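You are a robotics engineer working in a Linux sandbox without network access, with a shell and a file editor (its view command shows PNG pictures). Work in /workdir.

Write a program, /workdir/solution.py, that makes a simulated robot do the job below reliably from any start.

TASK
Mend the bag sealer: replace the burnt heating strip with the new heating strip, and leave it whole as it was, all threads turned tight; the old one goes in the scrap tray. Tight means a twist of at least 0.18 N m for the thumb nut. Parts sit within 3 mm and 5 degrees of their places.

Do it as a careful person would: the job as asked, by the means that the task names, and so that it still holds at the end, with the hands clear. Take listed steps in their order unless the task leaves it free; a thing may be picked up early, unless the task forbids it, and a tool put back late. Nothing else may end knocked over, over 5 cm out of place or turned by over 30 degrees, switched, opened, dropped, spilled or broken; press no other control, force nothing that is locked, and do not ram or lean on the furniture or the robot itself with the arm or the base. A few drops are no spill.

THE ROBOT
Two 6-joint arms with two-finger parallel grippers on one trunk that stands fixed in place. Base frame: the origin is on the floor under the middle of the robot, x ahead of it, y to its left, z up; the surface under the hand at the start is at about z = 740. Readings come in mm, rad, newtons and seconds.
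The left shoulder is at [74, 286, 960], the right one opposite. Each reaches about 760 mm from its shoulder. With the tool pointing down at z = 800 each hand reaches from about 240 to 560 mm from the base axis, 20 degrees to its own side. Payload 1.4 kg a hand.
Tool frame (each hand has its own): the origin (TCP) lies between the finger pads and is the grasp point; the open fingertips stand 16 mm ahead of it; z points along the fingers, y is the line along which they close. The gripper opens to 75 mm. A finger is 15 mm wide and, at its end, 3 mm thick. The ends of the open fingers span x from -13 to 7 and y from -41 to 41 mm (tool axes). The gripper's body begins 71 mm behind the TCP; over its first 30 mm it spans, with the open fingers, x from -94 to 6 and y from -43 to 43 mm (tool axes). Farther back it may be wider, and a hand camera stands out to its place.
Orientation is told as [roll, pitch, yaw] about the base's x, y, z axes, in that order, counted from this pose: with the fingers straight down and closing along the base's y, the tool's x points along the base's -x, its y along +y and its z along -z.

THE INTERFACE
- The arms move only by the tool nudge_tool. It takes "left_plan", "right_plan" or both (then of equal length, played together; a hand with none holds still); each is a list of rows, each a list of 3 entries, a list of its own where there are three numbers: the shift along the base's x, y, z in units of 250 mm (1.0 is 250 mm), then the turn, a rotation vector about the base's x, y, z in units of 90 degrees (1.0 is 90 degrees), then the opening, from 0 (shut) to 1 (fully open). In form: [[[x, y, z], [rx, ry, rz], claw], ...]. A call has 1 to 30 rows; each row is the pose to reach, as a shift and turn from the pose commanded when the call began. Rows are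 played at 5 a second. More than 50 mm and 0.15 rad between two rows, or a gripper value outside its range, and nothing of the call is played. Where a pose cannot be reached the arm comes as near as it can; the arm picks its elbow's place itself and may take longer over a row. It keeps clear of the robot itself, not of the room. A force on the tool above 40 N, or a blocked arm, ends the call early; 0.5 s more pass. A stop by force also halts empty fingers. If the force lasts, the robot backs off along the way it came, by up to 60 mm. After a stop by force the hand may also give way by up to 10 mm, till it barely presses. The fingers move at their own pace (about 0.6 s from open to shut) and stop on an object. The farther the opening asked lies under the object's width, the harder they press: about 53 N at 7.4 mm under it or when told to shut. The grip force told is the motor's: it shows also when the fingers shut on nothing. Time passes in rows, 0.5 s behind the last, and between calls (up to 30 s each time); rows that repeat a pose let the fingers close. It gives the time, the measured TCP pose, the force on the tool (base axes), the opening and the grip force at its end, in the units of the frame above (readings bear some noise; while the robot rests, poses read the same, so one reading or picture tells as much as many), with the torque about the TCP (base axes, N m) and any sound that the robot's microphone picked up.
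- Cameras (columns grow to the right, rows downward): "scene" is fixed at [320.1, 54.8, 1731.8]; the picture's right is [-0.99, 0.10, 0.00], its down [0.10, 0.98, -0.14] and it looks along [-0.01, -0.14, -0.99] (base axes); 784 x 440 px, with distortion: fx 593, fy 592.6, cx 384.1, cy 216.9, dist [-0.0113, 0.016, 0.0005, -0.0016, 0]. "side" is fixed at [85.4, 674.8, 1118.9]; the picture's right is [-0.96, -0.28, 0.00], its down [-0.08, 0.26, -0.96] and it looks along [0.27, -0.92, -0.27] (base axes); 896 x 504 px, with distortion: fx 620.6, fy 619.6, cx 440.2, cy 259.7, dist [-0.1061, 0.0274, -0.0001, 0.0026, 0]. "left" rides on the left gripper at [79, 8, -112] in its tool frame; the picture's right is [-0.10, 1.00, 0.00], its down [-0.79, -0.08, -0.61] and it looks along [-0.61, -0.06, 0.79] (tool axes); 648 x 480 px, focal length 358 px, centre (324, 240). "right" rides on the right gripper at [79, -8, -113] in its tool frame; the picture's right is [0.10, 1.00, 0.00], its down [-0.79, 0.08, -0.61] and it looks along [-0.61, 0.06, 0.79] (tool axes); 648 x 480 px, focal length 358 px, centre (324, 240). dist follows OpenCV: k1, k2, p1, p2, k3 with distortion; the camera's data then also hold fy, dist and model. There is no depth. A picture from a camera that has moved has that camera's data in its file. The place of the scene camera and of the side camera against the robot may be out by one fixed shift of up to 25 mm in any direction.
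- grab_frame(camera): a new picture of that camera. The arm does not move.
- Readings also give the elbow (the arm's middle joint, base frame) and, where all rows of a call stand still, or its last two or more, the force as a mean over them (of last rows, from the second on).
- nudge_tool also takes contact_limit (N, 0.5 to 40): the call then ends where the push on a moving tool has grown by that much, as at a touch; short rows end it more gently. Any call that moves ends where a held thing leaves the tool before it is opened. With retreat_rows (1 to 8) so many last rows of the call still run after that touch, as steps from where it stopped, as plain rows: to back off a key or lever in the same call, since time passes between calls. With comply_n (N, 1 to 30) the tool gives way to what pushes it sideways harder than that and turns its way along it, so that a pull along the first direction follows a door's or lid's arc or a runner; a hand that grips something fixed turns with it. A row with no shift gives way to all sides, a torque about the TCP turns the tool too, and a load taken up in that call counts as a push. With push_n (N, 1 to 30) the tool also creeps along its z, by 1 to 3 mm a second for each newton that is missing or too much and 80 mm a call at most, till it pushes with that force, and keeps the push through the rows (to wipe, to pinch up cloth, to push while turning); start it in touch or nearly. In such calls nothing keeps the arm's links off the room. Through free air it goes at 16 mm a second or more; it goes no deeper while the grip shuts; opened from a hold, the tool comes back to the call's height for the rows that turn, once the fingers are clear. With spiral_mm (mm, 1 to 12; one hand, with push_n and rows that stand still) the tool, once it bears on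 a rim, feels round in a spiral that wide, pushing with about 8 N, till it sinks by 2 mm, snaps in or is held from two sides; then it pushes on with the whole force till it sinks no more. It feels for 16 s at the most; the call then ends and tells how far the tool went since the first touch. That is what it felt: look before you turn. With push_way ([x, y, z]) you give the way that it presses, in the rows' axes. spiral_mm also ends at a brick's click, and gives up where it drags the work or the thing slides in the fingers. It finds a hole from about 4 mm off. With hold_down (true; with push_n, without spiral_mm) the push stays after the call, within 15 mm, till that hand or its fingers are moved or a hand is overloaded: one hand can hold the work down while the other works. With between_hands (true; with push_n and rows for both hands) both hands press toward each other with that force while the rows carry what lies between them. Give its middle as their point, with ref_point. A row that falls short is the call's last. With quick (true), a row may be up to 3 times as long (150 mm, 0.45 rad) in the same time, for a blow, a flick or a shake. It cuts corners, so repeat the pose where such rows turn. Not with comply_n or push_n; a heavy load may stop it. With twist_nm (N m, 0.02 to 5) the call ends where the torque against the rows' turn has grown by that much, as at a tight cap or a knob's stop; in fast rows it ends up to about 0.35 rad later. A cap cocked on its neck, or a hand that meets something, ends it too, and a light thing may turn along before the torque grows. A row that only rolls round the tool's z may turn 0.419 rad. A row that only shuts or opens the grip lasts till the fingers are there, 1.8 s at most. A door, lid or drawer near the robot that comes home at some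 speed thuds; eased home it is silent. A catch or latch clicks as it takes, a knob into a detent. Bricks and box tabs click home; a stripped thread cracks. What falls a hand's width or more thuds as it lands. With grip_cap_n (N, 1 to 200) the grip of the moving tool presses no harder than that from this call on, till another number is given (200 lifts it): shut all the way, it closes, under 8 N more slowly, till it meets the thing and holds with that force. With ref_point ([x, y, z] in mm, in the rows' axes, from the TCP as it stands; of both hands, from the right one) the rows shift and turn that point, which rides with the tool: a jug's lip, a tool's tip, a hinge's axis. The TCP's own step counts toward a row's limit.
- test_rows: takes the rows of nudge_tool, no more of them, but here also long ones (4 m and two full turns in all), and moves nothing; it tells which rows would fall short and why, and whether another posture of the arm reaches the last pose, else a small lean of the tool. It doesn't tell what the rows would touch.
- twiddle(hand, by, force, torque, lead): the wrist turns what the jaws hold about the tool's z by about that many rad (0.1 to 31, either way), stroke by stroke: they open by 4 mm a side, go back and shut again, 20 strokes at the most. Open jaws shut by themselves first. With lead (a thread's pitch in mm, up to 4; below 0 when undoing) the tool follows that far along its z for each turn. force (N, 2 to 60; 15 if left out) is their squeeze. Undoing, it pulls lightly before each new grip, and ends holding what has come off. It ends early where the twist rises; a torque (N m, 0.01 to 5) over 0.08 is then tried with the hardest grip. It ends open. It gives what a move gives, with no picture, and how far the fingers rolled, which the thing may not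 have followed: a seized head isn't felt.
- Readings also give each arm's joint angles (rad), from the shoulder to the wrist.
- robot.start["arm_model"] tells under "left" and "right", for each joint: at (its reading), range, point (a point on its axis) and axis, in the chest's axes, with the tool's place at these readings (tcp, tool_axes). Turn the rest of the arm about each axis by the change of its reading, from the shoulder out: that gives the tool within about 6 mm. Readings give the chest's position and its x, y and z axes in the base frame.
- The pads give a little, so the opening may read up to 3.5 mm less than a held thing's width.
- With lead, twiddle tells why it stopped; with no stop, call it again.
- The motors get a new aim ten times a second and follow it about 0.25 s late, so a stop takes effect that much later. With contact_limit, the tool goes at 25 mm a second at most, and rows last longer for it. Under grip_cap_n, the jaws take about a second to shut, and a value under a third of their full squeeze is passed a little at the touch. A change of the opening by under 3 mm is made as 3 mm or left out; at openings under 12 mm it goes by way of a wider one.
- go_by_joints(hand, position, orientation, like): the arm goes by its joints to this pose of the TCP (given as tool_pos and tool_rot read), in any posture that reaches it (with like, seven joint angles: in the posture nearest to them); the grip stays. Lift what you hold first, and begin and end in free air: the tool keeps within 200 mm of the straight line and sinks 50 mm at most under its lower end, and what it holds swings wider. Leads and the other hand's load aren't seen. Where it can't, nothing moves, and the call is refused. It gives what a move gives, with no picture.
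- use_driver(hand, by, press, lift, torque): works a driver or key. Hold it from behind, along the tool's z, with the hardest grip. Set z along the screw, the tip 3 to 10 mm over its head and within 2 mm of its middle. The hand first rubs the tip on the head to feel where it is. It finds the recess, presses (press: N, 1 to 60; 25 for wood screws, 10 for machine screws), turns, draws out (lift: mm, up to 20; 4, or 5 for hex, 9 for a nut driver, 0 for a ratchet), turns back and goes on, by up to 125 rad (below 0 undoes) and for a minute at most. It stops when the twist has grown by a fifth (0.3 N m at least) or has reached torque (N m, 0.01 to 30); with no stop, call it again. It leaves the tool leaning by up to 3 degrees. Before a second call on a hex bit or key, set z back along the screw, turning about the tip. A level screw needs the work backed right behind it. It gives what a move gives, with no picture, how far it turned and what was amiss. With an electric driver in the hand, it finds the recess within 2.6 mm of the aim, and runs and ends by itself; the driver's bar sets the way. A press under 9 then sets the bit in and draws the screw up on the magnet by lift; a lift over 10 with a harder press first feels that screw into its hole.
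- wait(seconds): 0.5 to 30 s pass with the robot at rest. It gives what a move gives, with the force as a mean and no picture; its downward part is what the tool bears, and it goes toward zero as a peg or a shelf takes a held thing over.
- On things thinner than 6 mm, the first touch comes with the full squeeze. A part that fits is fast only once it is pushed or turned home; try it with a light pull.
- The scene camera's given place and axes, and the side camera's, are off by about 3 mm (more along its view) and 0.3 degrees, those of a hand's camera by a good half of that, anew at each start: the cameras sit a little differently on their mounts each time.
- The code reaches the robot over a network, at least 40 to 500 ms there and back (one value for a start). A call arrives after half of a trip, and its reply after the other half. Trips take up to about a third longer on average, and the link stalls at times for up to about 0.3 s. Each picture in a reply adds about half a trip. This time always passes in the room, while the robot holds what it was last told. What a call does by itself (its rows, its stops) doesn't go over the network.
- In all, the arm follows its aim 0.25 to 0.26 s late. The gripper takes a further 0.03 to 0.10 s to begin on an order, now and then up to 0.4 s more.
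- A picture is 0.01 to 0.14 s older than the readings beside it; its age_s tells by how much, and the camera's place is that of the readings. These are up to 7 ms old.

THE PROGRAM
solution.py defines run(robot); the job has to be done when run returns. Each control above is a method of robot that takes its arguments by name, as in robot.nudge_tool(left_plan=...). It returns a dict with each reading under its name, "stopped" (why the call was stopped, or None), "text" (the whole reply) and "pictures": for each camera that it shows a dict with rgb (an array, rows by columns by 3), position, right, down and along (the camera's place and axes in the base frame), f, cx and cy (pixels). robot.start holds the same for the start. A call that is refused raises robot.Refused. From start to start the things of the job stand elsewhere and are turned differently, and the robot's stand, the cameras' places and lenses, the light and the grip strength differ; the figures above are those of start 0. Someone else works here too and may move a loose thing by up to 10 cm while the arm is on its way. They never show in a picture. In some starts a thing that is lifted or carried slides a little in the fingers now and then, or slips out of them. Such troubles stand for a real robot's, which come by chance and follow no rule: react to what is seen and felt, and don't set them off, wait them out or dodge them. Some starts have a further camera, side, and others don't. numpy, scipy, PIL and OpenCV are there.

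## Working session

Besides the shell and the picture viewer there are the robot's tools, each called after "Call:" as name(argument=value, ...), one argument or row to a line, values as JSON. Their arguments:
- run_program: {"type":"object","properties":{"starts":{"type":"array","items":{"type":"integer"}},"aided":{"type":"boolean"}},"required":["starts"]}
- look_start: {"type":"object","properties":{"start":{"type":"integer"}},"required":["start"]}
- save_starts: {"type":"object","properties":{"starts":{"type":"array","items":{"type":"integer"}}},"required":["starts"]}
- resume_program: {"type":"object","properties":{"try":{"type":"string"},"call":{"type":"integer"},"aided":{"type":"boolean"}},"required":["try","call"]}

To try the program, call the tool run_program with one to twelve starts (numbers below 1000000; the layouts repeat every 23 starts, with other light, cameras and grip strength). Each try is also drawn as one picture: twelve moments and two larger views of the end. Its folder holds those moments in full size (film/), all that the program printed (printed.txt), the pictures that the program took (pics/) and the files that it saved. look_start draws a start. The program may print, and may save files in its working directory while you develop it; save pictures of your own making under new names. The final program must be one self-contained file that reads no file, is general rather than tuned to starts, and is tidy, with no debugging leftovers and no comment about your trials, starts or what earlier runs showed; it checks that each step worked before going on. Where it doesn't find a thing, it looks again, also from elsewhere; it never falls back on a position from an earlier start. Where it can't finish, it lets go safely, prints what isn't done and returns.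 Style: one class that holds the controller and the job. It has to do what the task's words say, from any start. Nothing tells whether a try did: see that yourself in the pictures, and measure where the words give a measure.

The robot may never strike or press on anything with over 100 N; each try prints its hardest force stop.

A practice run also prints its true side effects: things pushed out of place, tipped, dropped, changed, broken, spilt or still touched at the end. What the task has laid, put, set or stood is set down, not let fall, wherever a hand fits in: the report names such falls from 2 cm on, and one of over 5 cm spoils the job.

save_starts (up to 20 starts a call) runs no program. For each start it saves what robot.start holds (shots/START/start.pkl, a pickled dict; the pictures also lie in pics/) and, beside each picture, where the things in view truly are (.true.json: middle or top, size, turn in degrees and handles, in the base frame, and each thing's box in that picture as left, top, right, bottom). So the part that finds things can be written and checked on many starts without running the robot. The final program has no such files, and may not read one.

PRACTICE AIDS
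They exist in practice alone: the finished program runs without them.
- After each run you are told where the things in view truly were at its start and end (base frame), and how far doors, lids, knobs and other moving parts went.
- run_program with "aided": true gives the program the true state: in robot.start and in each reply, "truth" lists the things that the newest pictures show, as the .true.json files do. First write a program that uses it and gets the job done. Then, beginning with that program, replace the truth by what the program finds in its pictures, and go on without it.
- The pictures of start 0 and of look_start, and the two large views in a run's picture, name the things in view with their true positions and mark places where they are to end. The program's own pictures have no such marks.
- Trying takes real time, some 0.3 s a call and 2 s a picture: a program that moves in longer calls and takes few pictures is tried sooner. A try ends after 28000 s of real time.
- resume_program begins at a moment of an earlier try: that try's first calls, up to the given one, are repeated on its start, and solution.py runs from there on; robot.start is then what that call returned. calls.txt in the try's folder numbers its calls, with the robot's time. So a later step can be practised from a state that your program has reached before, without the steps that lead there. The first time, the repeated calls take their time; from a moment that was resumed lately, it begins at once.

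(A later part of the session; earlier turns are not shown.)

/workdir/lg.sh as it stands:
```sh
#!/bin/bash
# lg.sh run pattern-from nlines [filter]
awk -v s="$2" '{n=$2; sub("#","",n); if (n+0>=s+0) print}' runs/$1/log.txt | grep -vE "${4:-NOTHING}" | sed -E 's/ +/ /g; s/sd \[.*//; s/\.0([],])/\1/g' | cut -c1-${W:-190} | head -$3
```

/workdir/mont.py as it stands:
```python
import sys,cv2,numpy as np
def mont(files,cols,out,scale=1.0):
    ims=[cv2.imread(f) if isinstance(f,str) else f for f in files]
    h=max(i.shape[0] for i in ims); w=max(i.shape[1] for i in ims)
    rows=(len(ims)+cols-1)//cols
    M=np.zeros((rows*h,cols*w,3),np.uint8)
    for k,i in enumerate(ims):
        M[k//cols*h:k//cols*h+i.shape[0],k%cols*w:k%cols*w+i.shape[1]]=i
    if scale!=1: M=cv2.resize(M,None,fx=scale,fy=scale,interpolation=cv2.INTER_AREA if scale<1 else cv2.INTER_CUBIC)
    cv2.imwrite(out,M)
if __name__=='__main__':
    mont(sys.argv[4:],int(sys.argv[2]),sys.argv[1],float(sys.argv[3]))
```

Call:
resume_program(
  try="028_start29",
  call=294,
)

```text
start 29: the program ran to its end; ended at 727 s after 8 calls; force stops 0; side effects: sealer nut is still touched; picture: runs/030_start29/film.png
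truly, at the start (base frame, mm): bag sealer middle [460.0, -120.0, 803.0], turned -104.0 degrees; new heating strip middle [254.0, -145.0, 748.0], turned 95.0 degrees; strip cover middle [471.0, -94.0, 823.0], turned -104.0 degrees; thumb nut middle [497.0, 11.0, 836.0], turned -104.0 degrees; thumb nut middle [445.0, -199.0, 836.0], turned -104.0 degrees; burnt heating strip middle [471.0, -94.0, 821.0], turned -104.0 degrees; scrap tray top [438.0, 143.0, 744.0], turned -180.0 degrees; sealer arm middle [398.0, -387.0, 958.0], turned to 140.0 degrees (shut 0.0, open 140.0); spares tray middle [281.0, -122.0, 748.0], turned -84.0 degrees; scrap tray middle [438.0, 143.0, 748.0], turned -180.0 degrees
truly, at the end (base frame, mm): bag sealer middle [460.0, -120.0, 803.0], turned -104.0 degrees; new heating strip middle [471.0, -94.0, 821.0], turned 76.0 degrees; strip cover middle [471.0, -93.0, 823.0], turned -104.0 degrees; thumb nut middle [496.0, 11.0, 836.0], turned 163.0 degrees; thumb nut middle [445.0, -198.0, 841.0], turned 162.0 degrees; burnt heating strip middle [423.0, 130.0, 748.0], turned -178.0 degrees; scrap tray top [438.0, 143.0, 744.0], turned -180.0 degrees; spares tray middle [281.0, -122.0, 748.0], turned -84.0 degrees; sealer arm middle [398.0, -387.0, 958.0], turned to 140.0 degrees (shut 0.0, open 140.0); bag sealer leaflet middle [722.0, -174.0, 873.0], turned -100.0 degrees; scrap tray middle [438.0, 143.0, 748.0], turned -180.0 degrees
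truly, parts that move: sealer arm turns from 0 (shut) to 140 (open) degrees: 140 at the start, 140 to 140 on the way, 140 at the end
[448.2, -195.4, 854.5] [-0.1 -2.7  3.3] [-1.3, 0.7, 4.7] [-0.02, 0.01, 0.09] 23.8 None
[448.5, -195.8, 854.6] [ 0.4 -2.9 -6.6] [-0.4, -0.3, 4.1] [-0.11, -0.03, 0.02] 23.8 None
[448.7, -196.8, 855.0] [  0.7  -2.9 -16.6] [2.0, 0.5, 3.8] [-0.33, 0.22, 0.01] 23.8 None
[448.9, -197.4, 854.7] [  1.1  -2.8 -26.9] [1.8, 0.5, 4.3] [-0.3, 0.26, 0.06] 23.8 None
[449.1, -198.4, 854.4] [  1.4  -2.3 -36.8] [-0.1, -0.1, 3.7] [-0.06, -0.17, 0.0] 23.8 None
[448.5, -198.3, 855.1] [  1.3  -2.1 -36.8] [-1.5, 0.2, -3.1] [0.08, -0.15, 0.0] 23.7 None
[447.8, -198.7, 855.8] [  1.   -1.9 -36.9] [-1.3, 0.8, -7.7] [0.23, -0.21, 0.01] 23.7 None
[447.5, -198.1, 855.9] [  1.   -1.8 -36.8] [-1.7, 0.9, -8.5] [0.05, -0.11, 0.03] 23.7 None
```

```bash
cd /workdir && W=330 ./lg.sh 028_start31 138 48 "NOTHING" | cut -c1-420; cat runs/028_start31/printed.txt | head -20
```

```text
 362.5 #138 nudge l n17 d[ 187.9 -394.8 -119.8] r[ 4.6 -0.7 -95.3] -> [448.4, 9.8, 877.5] F[0.6, 0.7, -0.4] M[0.01, 0.03, -0.01] w36.8 0N 
 362.5 #139 locate 23 sealer_model span 8 share 0.91 chg [-4.25 0.58 -0.49 0.35 0.41 0.09] 
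 364.4 #140 nudge l n3 d[ -1. -6.6 -22.2] r[ 0.4 0.2 -0.4] -> [446.9, 3.8, 853.9] F[-0.2, -0.4, 1.5] M[0.02, 0.02, -0.03] w36.8 0N 
 366.1 #141 nudge l n5 d[ 0.4 -0.5 -13.2] r[-0.1 -0.1 0.2] {'contact_limit': 15} -> [448.1, 2.3, 839] F[-0.3, 0.4, 2.4] M[-0.04, 0.08, -0.01] w36.8 0N 
 367.6 #142 nudge l n3 d[-0.2 0. 0.3] r[0. 0. 0.] -> [447.6, 2.6, 839.1] F[0.7, 0.3, 0.9] M[0.02, 0.01, -0.03] w13.0 52N 
 367.6 #142 > lift
 370.6 #143 nudge l n11 d[-0.3 -0.2 39.8] r[ 0. 0.2 -0.1] -> [447.6, 2.1, 877.8] F[0, 0.1, -0.8] M[0.02, -0.01, 0] w13.0 52N 
 370.6 #143 CHECKPOINT lift 143
 370.6 #143 > put scrap
 372.5 #144 nudge l n19 d[-110.3 259.5 -89.6] r[-5.3 3. 76.8] -> [419.1, 56.1, 902.5] F[1.5, -0.9, 0] M[0.01, 0.01, -0.04] w0.0 40N ['stopped in row 5 (left hand): the held thing left the tool; the commanded pose is now the measured one']
 372.5 #144 !! SETBACK put the burnt strip slipped out of the fingers
 372.5 #144 > regroup
 372.5 #144 > regroup
 372.5 #144 > find_things
 375.6 #145 nudge l n12 d[-159.2 341.6 85.9] r[-2.5 -0.5 81.4] -> [260, 395.2, 987.1] F[-0.2, 0.9, 0.4] M[-0.03, 0.02, -0.02] w0.0 41N 
 375.6 #148 locate 24 sealer_model span 10 share 0.97 chg [-0.43 1.91 -1.94 0.17 0. 0.87] 
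 375.6 #148 locate 25 old_strip_model span 6 share 0.43 chg [ 0.96 -3.37 0.01 -0. 0. 0.13] 
 375.6 #148 locate 26 old_strip_model span 6 share 0.26 chg [-0.04 -2.28 0.01 -0. -0. -1.12] 
 375.6 #148 locate 27 old_strip_model span 6 share 0.37 chg [-6.93 -3.27 0.01 0. 0. -1.27] 
 375.6 #148 locate 28 new_strip_model span 6 share 0.59 chg [ 2.25 1.46 0.03 -0. -0. -0.18] 
 375.6 #148 locate 29 new_strip_model span 6 share 0.44 chg [ 1.45 0.16 0.04 -0. 0. -0.17] 
 375.6 #148 locate 30 new_strip_model span 6 share 0.13 chg [-0. 0.08 0. 0. -0. 0.03] 
 375.6 #148 locate 31 cover_model span 6 share 0.95 chg [-0.57 1.11 -0.12 0. -0.01 0.08] 
 375.6 #148 locate 32 cover_model span 6 share 0.37 chg [ 0. 1.18 -0.02 0. -0. -0.01] 
 375.6 #148 locate 33 cover_model span 6 share 0.37 chg [-0. 1.07 -0.02 0. 0. 0.09] 
 375.6 #148 locate 34 nut_model span 6 share 0.89 chg [ 0.53 -0.15 -0.02 -0. -0. 0. ] 
 375.6 #148 locate 35 nut_model span 6 share 0.84 chg [ 0.4 0.43 -0. 0. -0. 0. ] 
 375.6 #148 locate 36 nut_model span 6 share 0.85 chg [ 0.94 0.31 -0.01 0. -0. 0. ] 
 375.6 #148 shift [-17.17 21. 8.44] mount [-2.5 0.68 2.35] [-0.02 -0.49 0.28] {'spares': '[280. -16. 744.] [ 0. 0. 82.]', 'scrap': '[380. 288. 744.] [0. 0. 4.]', 'old': '[408. -30.7 749. ] [ 0. 0. 104.1]', 'new': '[286. 9.7 753. ] [ 0. 0. 91.8]', 'cover': '[ 370.9 -172.6 750.9] [ 0. 0. 90.1]', 'rear': '[ 296. -227.7 754. ] [0. 0
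 375.6 #148 CHECKPOINT regroup 148
 375.6 #148 CHECKPOINT regroup 148
 375.6 #148 > fetch old
 375.6 #148 > park old
 375.6 #148 > way_to_park old
 375.6 #148 !! SETBACK way_to_park no place to put the burnt strip down
 375.6 #148 > regroup
 375.6 #148 > regroup
 375.6 #148 > find_things
 375.6 #151 locate 37 sealer_model span 10 share 0.97 chg [-0.45 1.9 -1.97 0.17 -0. 0.87] 
 375.6 #151 locate 38 old_strip_model span 6 share 0.4 chg [ 2.97 -2.37 0.01 -0. -0. 0.07] 
 375.6 #151 locate 39 old_strip_model span 6 share 0.26 chg [-0.04 -2.1 0. -0. -0. -0.75] 
 375.6 #151 locate 40 old_strip_model span 6 share 0.35 chg [-6.62 -3.35 0.01 0. 0. -1.26] 
 375.6 #151 locate 41 new_strip_model span 6 share 0.6 chg [ 2.1 1.47 0.04 -0. -0. -0.16] 
 375.6 #151 locate 42 new_strip_model span 6 share 0.44 chg [ 1.4 0.18 0.03 -0. 0. -0.16] 
 375.6 #151 locate 43 new_strip_model span 6 share 0.13 chg [-0. 0.07 0. 0. -0. 0.03] 
 375.6 #151 locate 44 cover_model span 6 share 0.95 chg [-0.5 1.15 -0.12 0. -0.01 0.09] 
 375.6 #151 locate 45 cover_model span 6 share 0.37 chg [-0. 1.22 -0.01 0. -0. 0.01] 
 375.6 #151 locate 46 cover_model span 6 share 0.37 chg [-0. 1.1 -0.01 0. 0. 0.09] 
Setback: the burnt strip slipped out of the fingers.
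Setback: no place to put the burnt strip down.
Setback: no place to put the burnt strip down.
Setback: no place to put the burnt strip down.
Setback: no place to put the burnt strip down.
Setback: no place to put the burnt strip down.
Setback: no place to put the burnt strip down.
Setback: no place to put the burnt strip down.
Not done: lay the burnt strip in the scrap tray; fit the new strip; fit the strip cover; screw the front nut on; screw the rear nut on.
cpu 56
```

View /workdir/runs/028_start31/film.png

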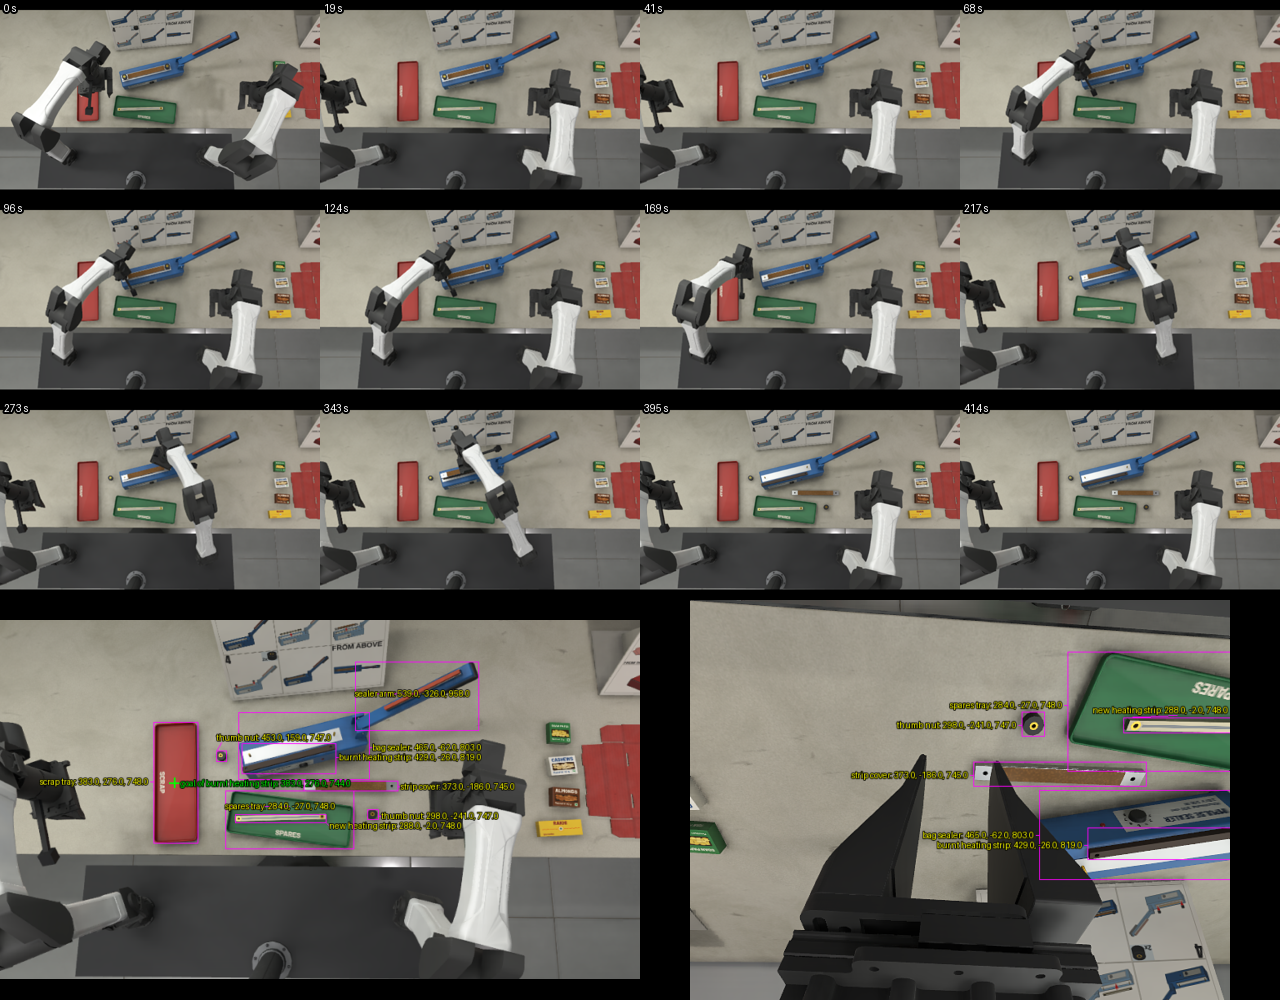

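```bash
cd /workdir && grep -c "" runs/*/log.txt | wc -l; grep -H "left the tool" runs/*/log.txt | sed -E 's/ +/ /g; s/F\[.*stopped/stopped/' | cut -c1-190; echo; grep -h "held \[" runs/02[0-8]*/log.txt | wc -l; grep -H "askew\|isn't where\|has moved" runs/02[0-8]*/log.txt | cut -c1-140; ls runs | sed 's/_.*//' | uniq -c | tr '\n' ' '
```

```text
42
runs/013_start2/log.txt: 123.3 #40 nudge l n19 d[-0. 0. 0.3] r[-0. -0. -0.] {'quick': True} -> [461.1, 52.2, 856.8] stopped in row 17 (left hand): the held thing left the tool; the commanded
runs/013_start4/log.txt: 126.4 #41 nudge l n19 d[-0. -0. 0.3] r[ 0. -0. -0.] {'quick': True} -> [480.1, 80.9, 857.3] stopped in row 17 (left hand): the held thing left the tool; the commande
runs/021_start1/log.txt: 895.2 #477 nudge r n9 d[-5.4 2.8 4.6] r[-4.7 -2.4 79.8] {'quick': True} -> [471.2, -127.2, 852.3] stopped in row 7 (right hand): the held thing left the tool; the co
runs/021_start10/log.txt: 493.3 #235 nudge r n8 d[-2.3 -0.2 0.7] r[-0.5 0. 68.8] {'quick': True} -> [485.6, -24.2, 858.4] stopped in row 7 (right hand): the held thing left the tool; the com
runs/021_start4/log.txt: 660.7 #293 nudge r n9 d[-5.7 1.8 -2.6] r[ 2.8 -3.2 80.1] {'quick': True} -> [439.2, -106.7, 852.1] stopped in row 7 (right hand): the held thing left the tool; the c
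runs/028_start29/log.txt: 720.2 #295 nudge r n18 d[-3.4 1.3 1.9] r[-3. -0.3 79.9] {'quick': False} -> [450.8, -176.0, 853.6] stopped in row 14 (right hand): the held thing left the tool; the
runs/028_start31/log.txt: 372.5 #144 nudge l n19 d[-110.3 259.5 -89.6] r[-5.3 3. 76.8] -> [419.1, 56.1, 902.5] stopped in row 5 (left hand): the held thing left the tool; the commanded pose 

530
runs/021_start1/log.txt: 907.9 #485 !! SETBACK approach the rear nut isn't where it was
runs/021_start1/log.txt: 931.5 #498 !! SETBACK approach the rear nut isn't where it was
runs/021_start1/log.txt: 950.5 #508 !! SETBACK approach the rear nut isn't where it was
runs/021_start1/log.txt: 974.3 #521 !! SETBACK approach the rear nut isn't where it was
runs/021_start1/log.txt:1002.5 #535 !! SETBACK approach the rear nut isn't where it was
runs/021_start14/log.txt: 625.1 #277 !! SETBACK approach the strip cover isn't where it was
runs/021_start4/log.txt: 685.6 #308 !! SETBACK approach the rear nut isn't where it was
runs/021_start6/log.txt: 464.1 #184 !! SETBACK approach the burnt strip isn't where it was
runs/028_start24/log.txt: 474.3 #210 !! SETBACK approach the front nut isn't where it was
runs/028_start26/log.txt: 570.4 #244 !! SETBACK approach the front nut isn't where it was
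      1 003       1 004       2 005       1 006       1 007       6 008      12 009       1 010       1 011       1 012       6 013       3 014       5 015       1 016       1 017       1 018       1 019       1 020       6 021       1 022       1 023       1 024       1 025       1 026       1 027      10 028       1 029       1 030 
```

```bash
cd /workdir; ls runs/028_start31/pics | tail -8
```

```text
199_right.json
199_right.png
200_scene.json
200_scene.png
201_left.json
201_left.png
202_right.json
202_right.png
```

```bash
cd /workdir && W=230 ./lg.sh 028_start32 23 50 "NOTHING"; cat t16.py; for r in runs/*_start9; do echo $r; grep -m3 -A14 "> park new" $r/log.txt 2>/dev/null | grep -v locate | sed -E 's/ +/ /g' | cut -c1-200 | head -14; done
```

```text
 31.5 #23 locate 9 sealer_model span 10 share 0.93 chg [-0.37 1.48 0.22 -0.02 0.02 0.6 ] 
 31.5 #23 locate 10 new_strip_model span 6 share 0.69 chg [-2.97 1.61 0.02 0. 0. 0.22] 
 31.5 #23 locate 11 new_strip_model span 6 share 0.17 chg [-1.83 -6.35 -0.01 0. -0. 0.47] 
 31.5 #23 locate 12 new_strip_model span 6 share 0.15 chg [-0.33 -1.92 -0. -0. -0. 1.79] 
 31.5 #23 shift [ 2.38 -4.07 1.03] mount [ 1.94 0.84 -1.86] [-1.27 0.81 1.48] {'spares': '[ 272. -160. 744.] [ 0. 0. 88.]', 'scrap': '[328. 144. 744.] [0. 0. 2.]', 'new': '[ 180.9 -140.5 749. ] [ 0. 0. 90.2]'}
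 31.5 #23 CHECKPOINT survey 23
 31.5 #23 > park new
 31.5 #23 > way_to_park new
 31.5 #23 spot right [ 270. -155. 753.] [ 0. 0. 80.9] cpu 0.47
 31.5 #23 > approach new
 39.5 #24 nudge r n3 d[ 0. -0. -0.] r[ 0. 0. -0.] -> [236.4, -338.3, 991.2] F[0.1, 0, 0.9] M[0.01, 0, -0.04] w24.8 0N 
 43.1 #25 nudge r n14 d[ -51.8 131.8 -203. ] r[20.1 17.5 88.6] -> [184, -207.3, 788.1] F[-1.2, -0.7, 1.1] M[0.01, -0.01, -0.02] w24.8 0N 
 43.1 #26 locate 13 new_strip_model span 8 share 0.91 chg [-2.24 4.33 0.99 -0.02 0.28 0.75] 
 44.8 #27 nudge r n3 d[ -3.9 -1.2 -13.1] r[0.1 0.1 1. ] -> [181.3, -207.9, 775.2] F[0.2, -0.6, 0] M[-0.01, -0.01, -0.04] w24.8 0N 
 46.5 #28 nudge r n5 d[ -0.7 -0.3 -14.1] r[-0.3 -0.1 -0.1] {'contact_limit': 15} -> [180.1, -208.5, 762.9] F[0.9, -0.9, 1.8] M[0.01, 0.01, 0] w24.8 0N 
 47.7 #29 nudge r n2 d[-0. -0. -2.] r[-0. 0. 0.] {'contact_limit': 15} -> [180.1, -208.6, 762.8] F[0, -0.1, 4.5] M[0, -0.05, -0.02] w24.8 0N 
 48.8 #30 nudge r n2 d[-0. -0. -1.9] r[-0. 0. 0.] {'contact_limit': 15} -> [180.2, -208.6, 762.7] F[0.1, 0.8, 6.4] M[0.06, -0.12, -0.02] w24.8 0N 
 50.3 #31 nudge r n3 d[ 0. -0. -0.] r[-0. 0. -0.] -> [177, -210.1, 765.5] F[0.9, 0.2, 6.7] M[0.07, 0.03, 0.02] w0.0 40N 
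 50.3 #31 !! SETBACK park the fingers missed the new strip
 50.3 #31 > regroup
 50.3 #31 > regroup
 52.2 #32 nudge r n3 d[ 0. -0. -0.] r[-0. 0. -0.] -> [175.9, -210.8, 766.7] F[0.2, 0.4, 0.5] M[-0.03, 0.04, 0.01] w10.1 0N 
 53.9 #33 nudge r n5 d[-4. -2.2 37.7] r[-1.1 1.6 -0. ] -> [174.6, -211.2, 793.3] F[-0.5, -0.3, 0.2] M[0.04, -0.06, -0.01] w10.1 0N 
 53.9 #33 > find_things
 54.9 #34 nudge r n14 d[ 60.2 -127.3 197.3] r[-20.4 -20.5 -88.7] -> [176.3, -212.9, 799.2] F[-0.3, -0.4, 0.4] M[0.01, -0.03, 0.01] w10.1 0N ["right hand out of reach, approached as far as the arm can: row 1 (row 1: the arm would m
 54.9 #34 !! SETBACK find_things the right arm was stopped on its way
 54.9 #34 > regroup
 54.9 #34 > regroup
 56.2 #35 nudge r n3 d[ 0. -0. -0.] r[-0. 0. -0.] -> [176.4, -213, 799.3] F[-0.2, -0.8, 0.2] M[0.02, 0.01, 0] w20.2 0N 
 57.1 #36 nudge r n4 d[ 0.2 -0. 28.2] r[-0.1 0. -0. ] -> [176, -213.3, 799.6] F[-0.6, 0.6, -0.2] M[0.01, 0.01, 0] w20.2 0N ["right hand out of reach, approached as far as the arm can: row 1 (row 1: the arm would meet the robot's b
 57.1 #36 > find_things
 60.6 #37 nudge r n14 d[ 59. -125.2 181.3] r[-19.9 -19.7 -86.9] -> [235.7, -338, 980.2] F[-0.2, -1.2, -0.1] M[-0.02, -0.01, 0.01] w20.2 0N 
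 60.6 #40 locate 14 sealer_model span 10 share 0.93 chg [-0.31 1.51 0.29 -0.04 0.02 0.59] 
 60.6 #40 locate 15 new_strip_model span 6 share 0.89 chg [ 0.36 -0.34 -0.02 0. -0. -0.08] 
 60.6 #40 locate 16 new_strip_model span 6 share 0.2 chg [ 0.16 -2.31 -0. 0. 0. -1.38] 
 60.6 #40 locate 17 new_strip_model span 6 share 0.18 chg [-1.89 -6.37 -0.01 0. -0. 0.39] 
 60.6 #40 shift [ 2.38 -4.07 1.03] mount [ 1.94 0.84 -1.86] [-1.27 0.81 1.48] {'spares': '[ 272. -160. 744.] [ 0. 0. 88.]', 'scrap': '[328. 144. 744.] [0. 0. 2.]', 'new': '[ 170.3 -142.1 749. ] [ 0. 0. 89.9]'}
 60.6 #40 CHECKPOINT regroup 40
 60.6 #40 CHECKPOINT regroup 40
 60.6 #40 > park new
 60.6 #40 > way_to_park new
 60.6 #40 !! SETBACK way_to_park no place to put the new strip down
 60.6 #40 > regroup
 60.6 #40 > regroup
 60.6 #40 > find_things
 60.6 #43 locate 18 sealer_model span 10 share 0.94 chg [-0.37 1.5 0.29 -0.03 0.02 0.58] 
 60.6 #43 locate 19 new_strip_model span 6 share 0.88 chg [ 0.33 -0.34 -0.02 0. -0.01 -0.08] 
 60.6 #43 locate 20 new_strip_model span 6 share 0.2 chg [ 2.01 3.14 0.01 -0. -0. 1.98] 
 60.6 #43 locate 21 new_strip_model span 6 share 0.18 chg [-1.94 -6.38 -0. 0. -0. 0.41] 
 60.6 #43 shift [ 2.38 -4.07 1.03] mount [ 1.94 0.84 -1.86] [-1.27 0.81 1.48] {'spares': '[ 272. -160. 744.] [ 0. 0. 88.]', 'scrap': '[328. 144. 744.] [0. 0. 2.]', 'new': '[ 170.3 -142.2 749. ] [ 0. 0. 89.9]'}
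from fake import *
def pp(T): return '%s %s' % (T[:3, 3].round(0), (Rotation.from_matrix(T[:3, :3]).as_euler('xyz') / DEG).round(0))
m=Fake(9); d=pickle.load(open('runs/021_start9/ck23.pkl','rb')); m.__dict__.update(d); m.now=dict(m.sent)
print(pp(m.lying['new']), m.belief[:12].round(3)/DEG)
H=list(m.holds('new',[m.place_of('new')],PARTS['new'].grips)); print(len(H),[ (h.hand,pp(h.grip)) for h in H])
print(m.way_to_move("new",m.ways_to_goal("new")))
for hand in []:
  for i,g in enumerate(PARTS['new'].grips):
    print(hand,i,[round(m.room(hand,m.lying['new']@flat((0,0,0),np.pi*k)@g,25,m.around('new',m.lying['new'])),1) for k in (0,1)],end='; ')
runs/008_start9
runs/009_start9
runs/010_start9
runs/011_start9
runs/013_start9
runs/015_start9
 407.6 #153 > park new
 407.6 #153 > way_to_park new
 407.6 #153 !! SETBACK way_to_park no place to put the new strip down
Traceback (most recent call last):
 File "solution.py", line 1109, in run
 try: (_TODO or Mender.run)(m)
 ~~~~~~~~~~~~~~~~~~~~~^^^
 File "solution.py", line 1038, in run
 self.fetch("new", self.ways_to_fit("new"))
 ~~~~~~~~~~^^^^^^^^^^^^^^^^^^^^^^^^^^^^^^^^
 File "solution.py", line 1086, in g
 try: r = f(self, *a, **kw)
 ~^^^^^^^^^^^^^^^^
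 File "solution.py", line 978, in fetch
runs/021_start9
 34.2 #23 > park new
 34.2 #23 > way_to_park new
 34.2 #23 !! SETBACK way_to_park no place to put the new strip down
 34.2 #23 > regroup
 34.2 #23 > regroup
 34.2 #23 > find_things
 34.2 #26 shift [ 6.56 -1.7 13.08] mount [ 1.44 -0.91 2.22] [ 1.58 1.4 -1.56] {'spares': '[ 268. -160. 744.] [ 0. 0. 88.]', 'scrap': '[324. 148. 744.] [0. 0. 2.]', 'new': '[ 177. -140.5 749. ] [ 0. 0.
 34.2 #26 CHECKPOINT regroup 26
 34.2 #26 CHECKPOINT regroup 26
 34.2 #26 > park new
 34.2 #26 > way_to_park new
 34.2 #26 !! SETBACK way_to_park no place to put the new strip down
 34.2 #26 > regroup
 34.2 #26 > regroup
```

```bash
cd /workdir && ls runs/028_start32/pics | sed -n 14,40p | tr '\n' ' '; python mont.py v/a.png 2 1 runs/028_start32/pics/000_scene.png $(ls runs/028_start32/pics/02[5-9]_*.png | head -3)
```

```text
006_scene.png 007_left.json 007_left.png 008_right.json 008_right.png 010_left.json 010_left.png 013_left.json 013_left.png 017_right.json 017_right.png 020_right.json 020_right.png 023_scene.json 023_scene.png 024_left.json 024_left.png 025_right.json 025_right.png 026_scene.json 026_scene.png 027_left.json 027_left.png 028_right.json 028_right.png 032_right.json 032_right.png 
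```

```bash
cd /workdir && python mont.py v/a.png 2 1 runs/028_start32/pics/026_scene.png runs/028_start32/pics/032_right.png runs/028_start32/pics/000_side.png $(ls runs/028_start32/pics/04*_scene.png | head -1) 2>&1 | tail -1; grep -A1 "#34 " runs/028_start32/log.txt | head -3 | cut -c150-700
```

```text
ight hand out of reach, approached as far as the arm can: row 1 (row 1: the arm would meet the robot's body; short by 13.0 mm and 0.087 rad)"]
```

View /workdir/v/a.png

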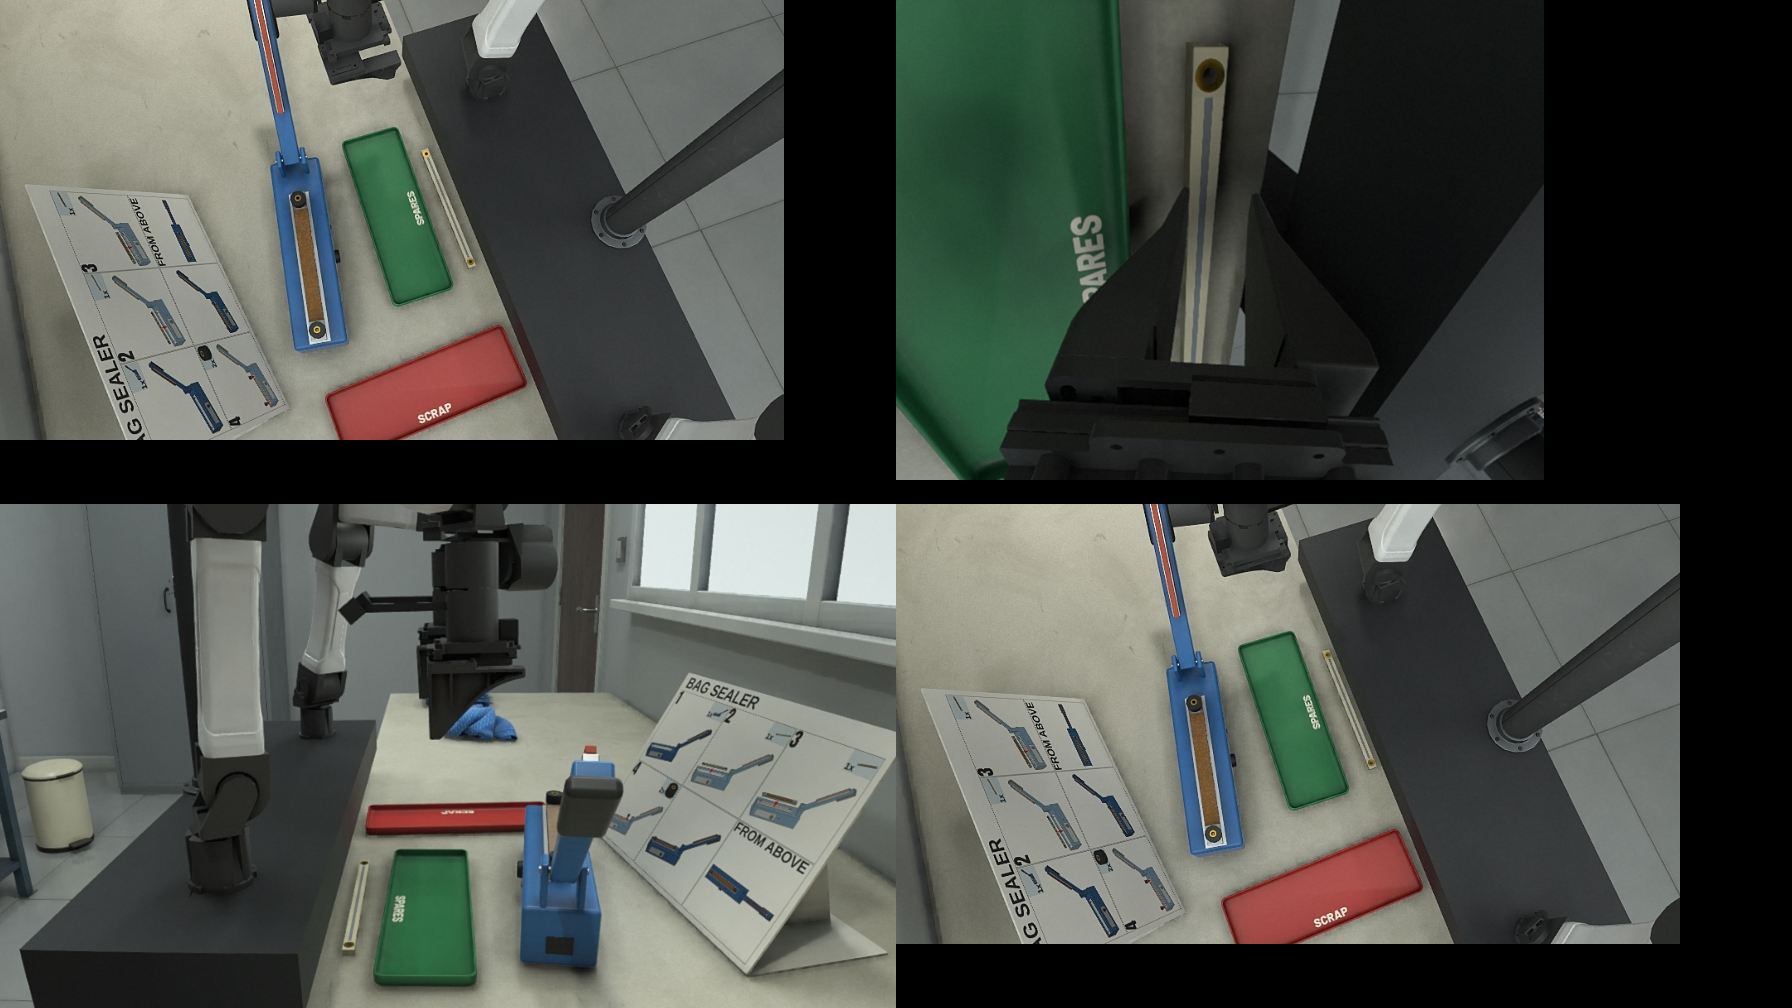

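```bash
cd /workdir && cat > solution.py <<'EOF'
import numpy as np
def run(robot):
    s = robot.start
    def show(s): print(s['right_tool_pos'], np.degrees(s['right_tool_rot']).round(1), s['right_force'], s['right_moment'], s['right_grip_width'], s['right_finger_force'], s['stopped'])
    show(s); robot.grab_frame(camera='right')
    for w in (22, 19, 16, 13, 0):
        s = robot.nudge_tool(right_plan=[[[0, 0, 0], [0, 0, 0], w / 75]] * 2); show(s)
    robot.grab_frame(camera='right')
    s = robot.nudge_tool(right_plan=[[[k * 1.5 / 250, 0, k * 4 / 250], [0, 0, 0], 0] for k in range(1, 10)]); show(s)
    robot.grab_frame(camera='right'); robot.grab_frame(camera='side')
EOF
```

```text
(no output)
```

Call:
resume_program(
  try="028_start32",
  call=30,
)

```text
start 32: the program ran to its end; ended at 58 s after 10 calls; force stops 0; side effects: strip new is still touched; picture: runs/031_start32/film.png
truly, at the start (base frame, mm): bag sealer middle [434.0, -133.0, 803.0], turned -99.0 degrees; new heating strip middle [178.0, -143.0, 744.0], turned 90.0 degrees; strip cover middle [443.0, -106.0, 823.0], turned -99.0 degrees; thumb nut middle [460.0, 0.0, 836.0], turned -99.0 degrees; thumb nut middle [425.0, -213.0, 836.0], turned -99.0 degrees; scrap tray top [326.0, 144.0, 744.0], turned -178.0 degrees; sealer arm middle [394.0, -405.0, 958.0], turned to 140.0 degrees (shut 0.0, open 140.0); spares tray middle [271.0, -161.0, 748.0], turned -92.0 degrees; scrap tray middle [326.0, 144.0, 748.0], turned -178.0 degrees; bag sealer leaflet middle [676.0, -97.0, 873.0], turned -81.0 degrees
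truly, at the end (base frame, mm): bag sealer middle [434.0, -133.0, 803.0], turned -99.0 degrees; new heating strip middle [187.0, -142.0, 774.0], turned 91.0 degrees; strip cover middle [443.0, -106.0, 823.0], turned -99.0 degrees; thumb nut middle [460.0, 0.0, 836.0], turned -99.0 degrees; thumb nut middle [425.0, -213.0, 836.0], turned -99.0 degrees; scrap tray top [326.0, 144.0, 744.0], turned -178.0 degrees; spares tray middle [271.0, -161.0, 748.0], turned -92.0 degrees; sealer arm middle [394.0, -405.0, 958.0], turned to 140.0 degrees (shut 0.0, open 140.0); scrap tray middle [326.0, 144.0, 748.0], turned -178.0 degrees
truly, parts that move: sealer arm turns from 0 (shut) to 140 (open) degrees: 140 at the start, 140 to 140 on the way, 140 at the end
[180.1, -208.5, 762.4] [25.7 -0.4 89.9] [0.2, 0.5, 6.9] [0.01, -0.08, 0.0] 24.8 0.1 None
[180.8, -207.8, 761.9] [25.4 -0.5 90.2] [1.3, -0.8, 5.9] [0.02, -0.07, 0.0] 21.6 0.1 None
[180.8, -207.7, 761.5] [25.4 -0.7 90.1] [-0.1, -0.1, 4.2] [-0.03, -0.05, 0.01] 18.7 0.0 None
[181.4, -207.6, 760.8] [25.1 -0.7 90. ] [2.0, 0.8, 4.7] [0.01, 0.0, 0.0] 15.8 0.7 None
[181.3, -207.4, 761.0] [25.4 -0.5 90.1] [2.1, 0.0, 5.8] [0.01, -0.03, 0.0] 14.8 16.2 None
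[181.5, -207.7, 761.1] [25.5 -0.5 89.9] [1.8, 1.2, 5.4] [0.02, -0.05, -0.04] 14.0 52.1 None
[191.4, -208.0, 791.5] [26.  -0.5 90. ] [-0.5, -0.3, 0.3] [-0.02, 0.02, -0.02] 13.3 52.2 None
```

```bash
cd /workdir && ls runs/031_start32/pics/; python mont.py v/a.png 3 1 $(ls runs/031_start32/pics/*_right.png | tail -3)
```

```text
039_right.json
039_right.png
046_right.json
046_right.png
049_right.json
049_right.png
050_side.json
050_side.png
```

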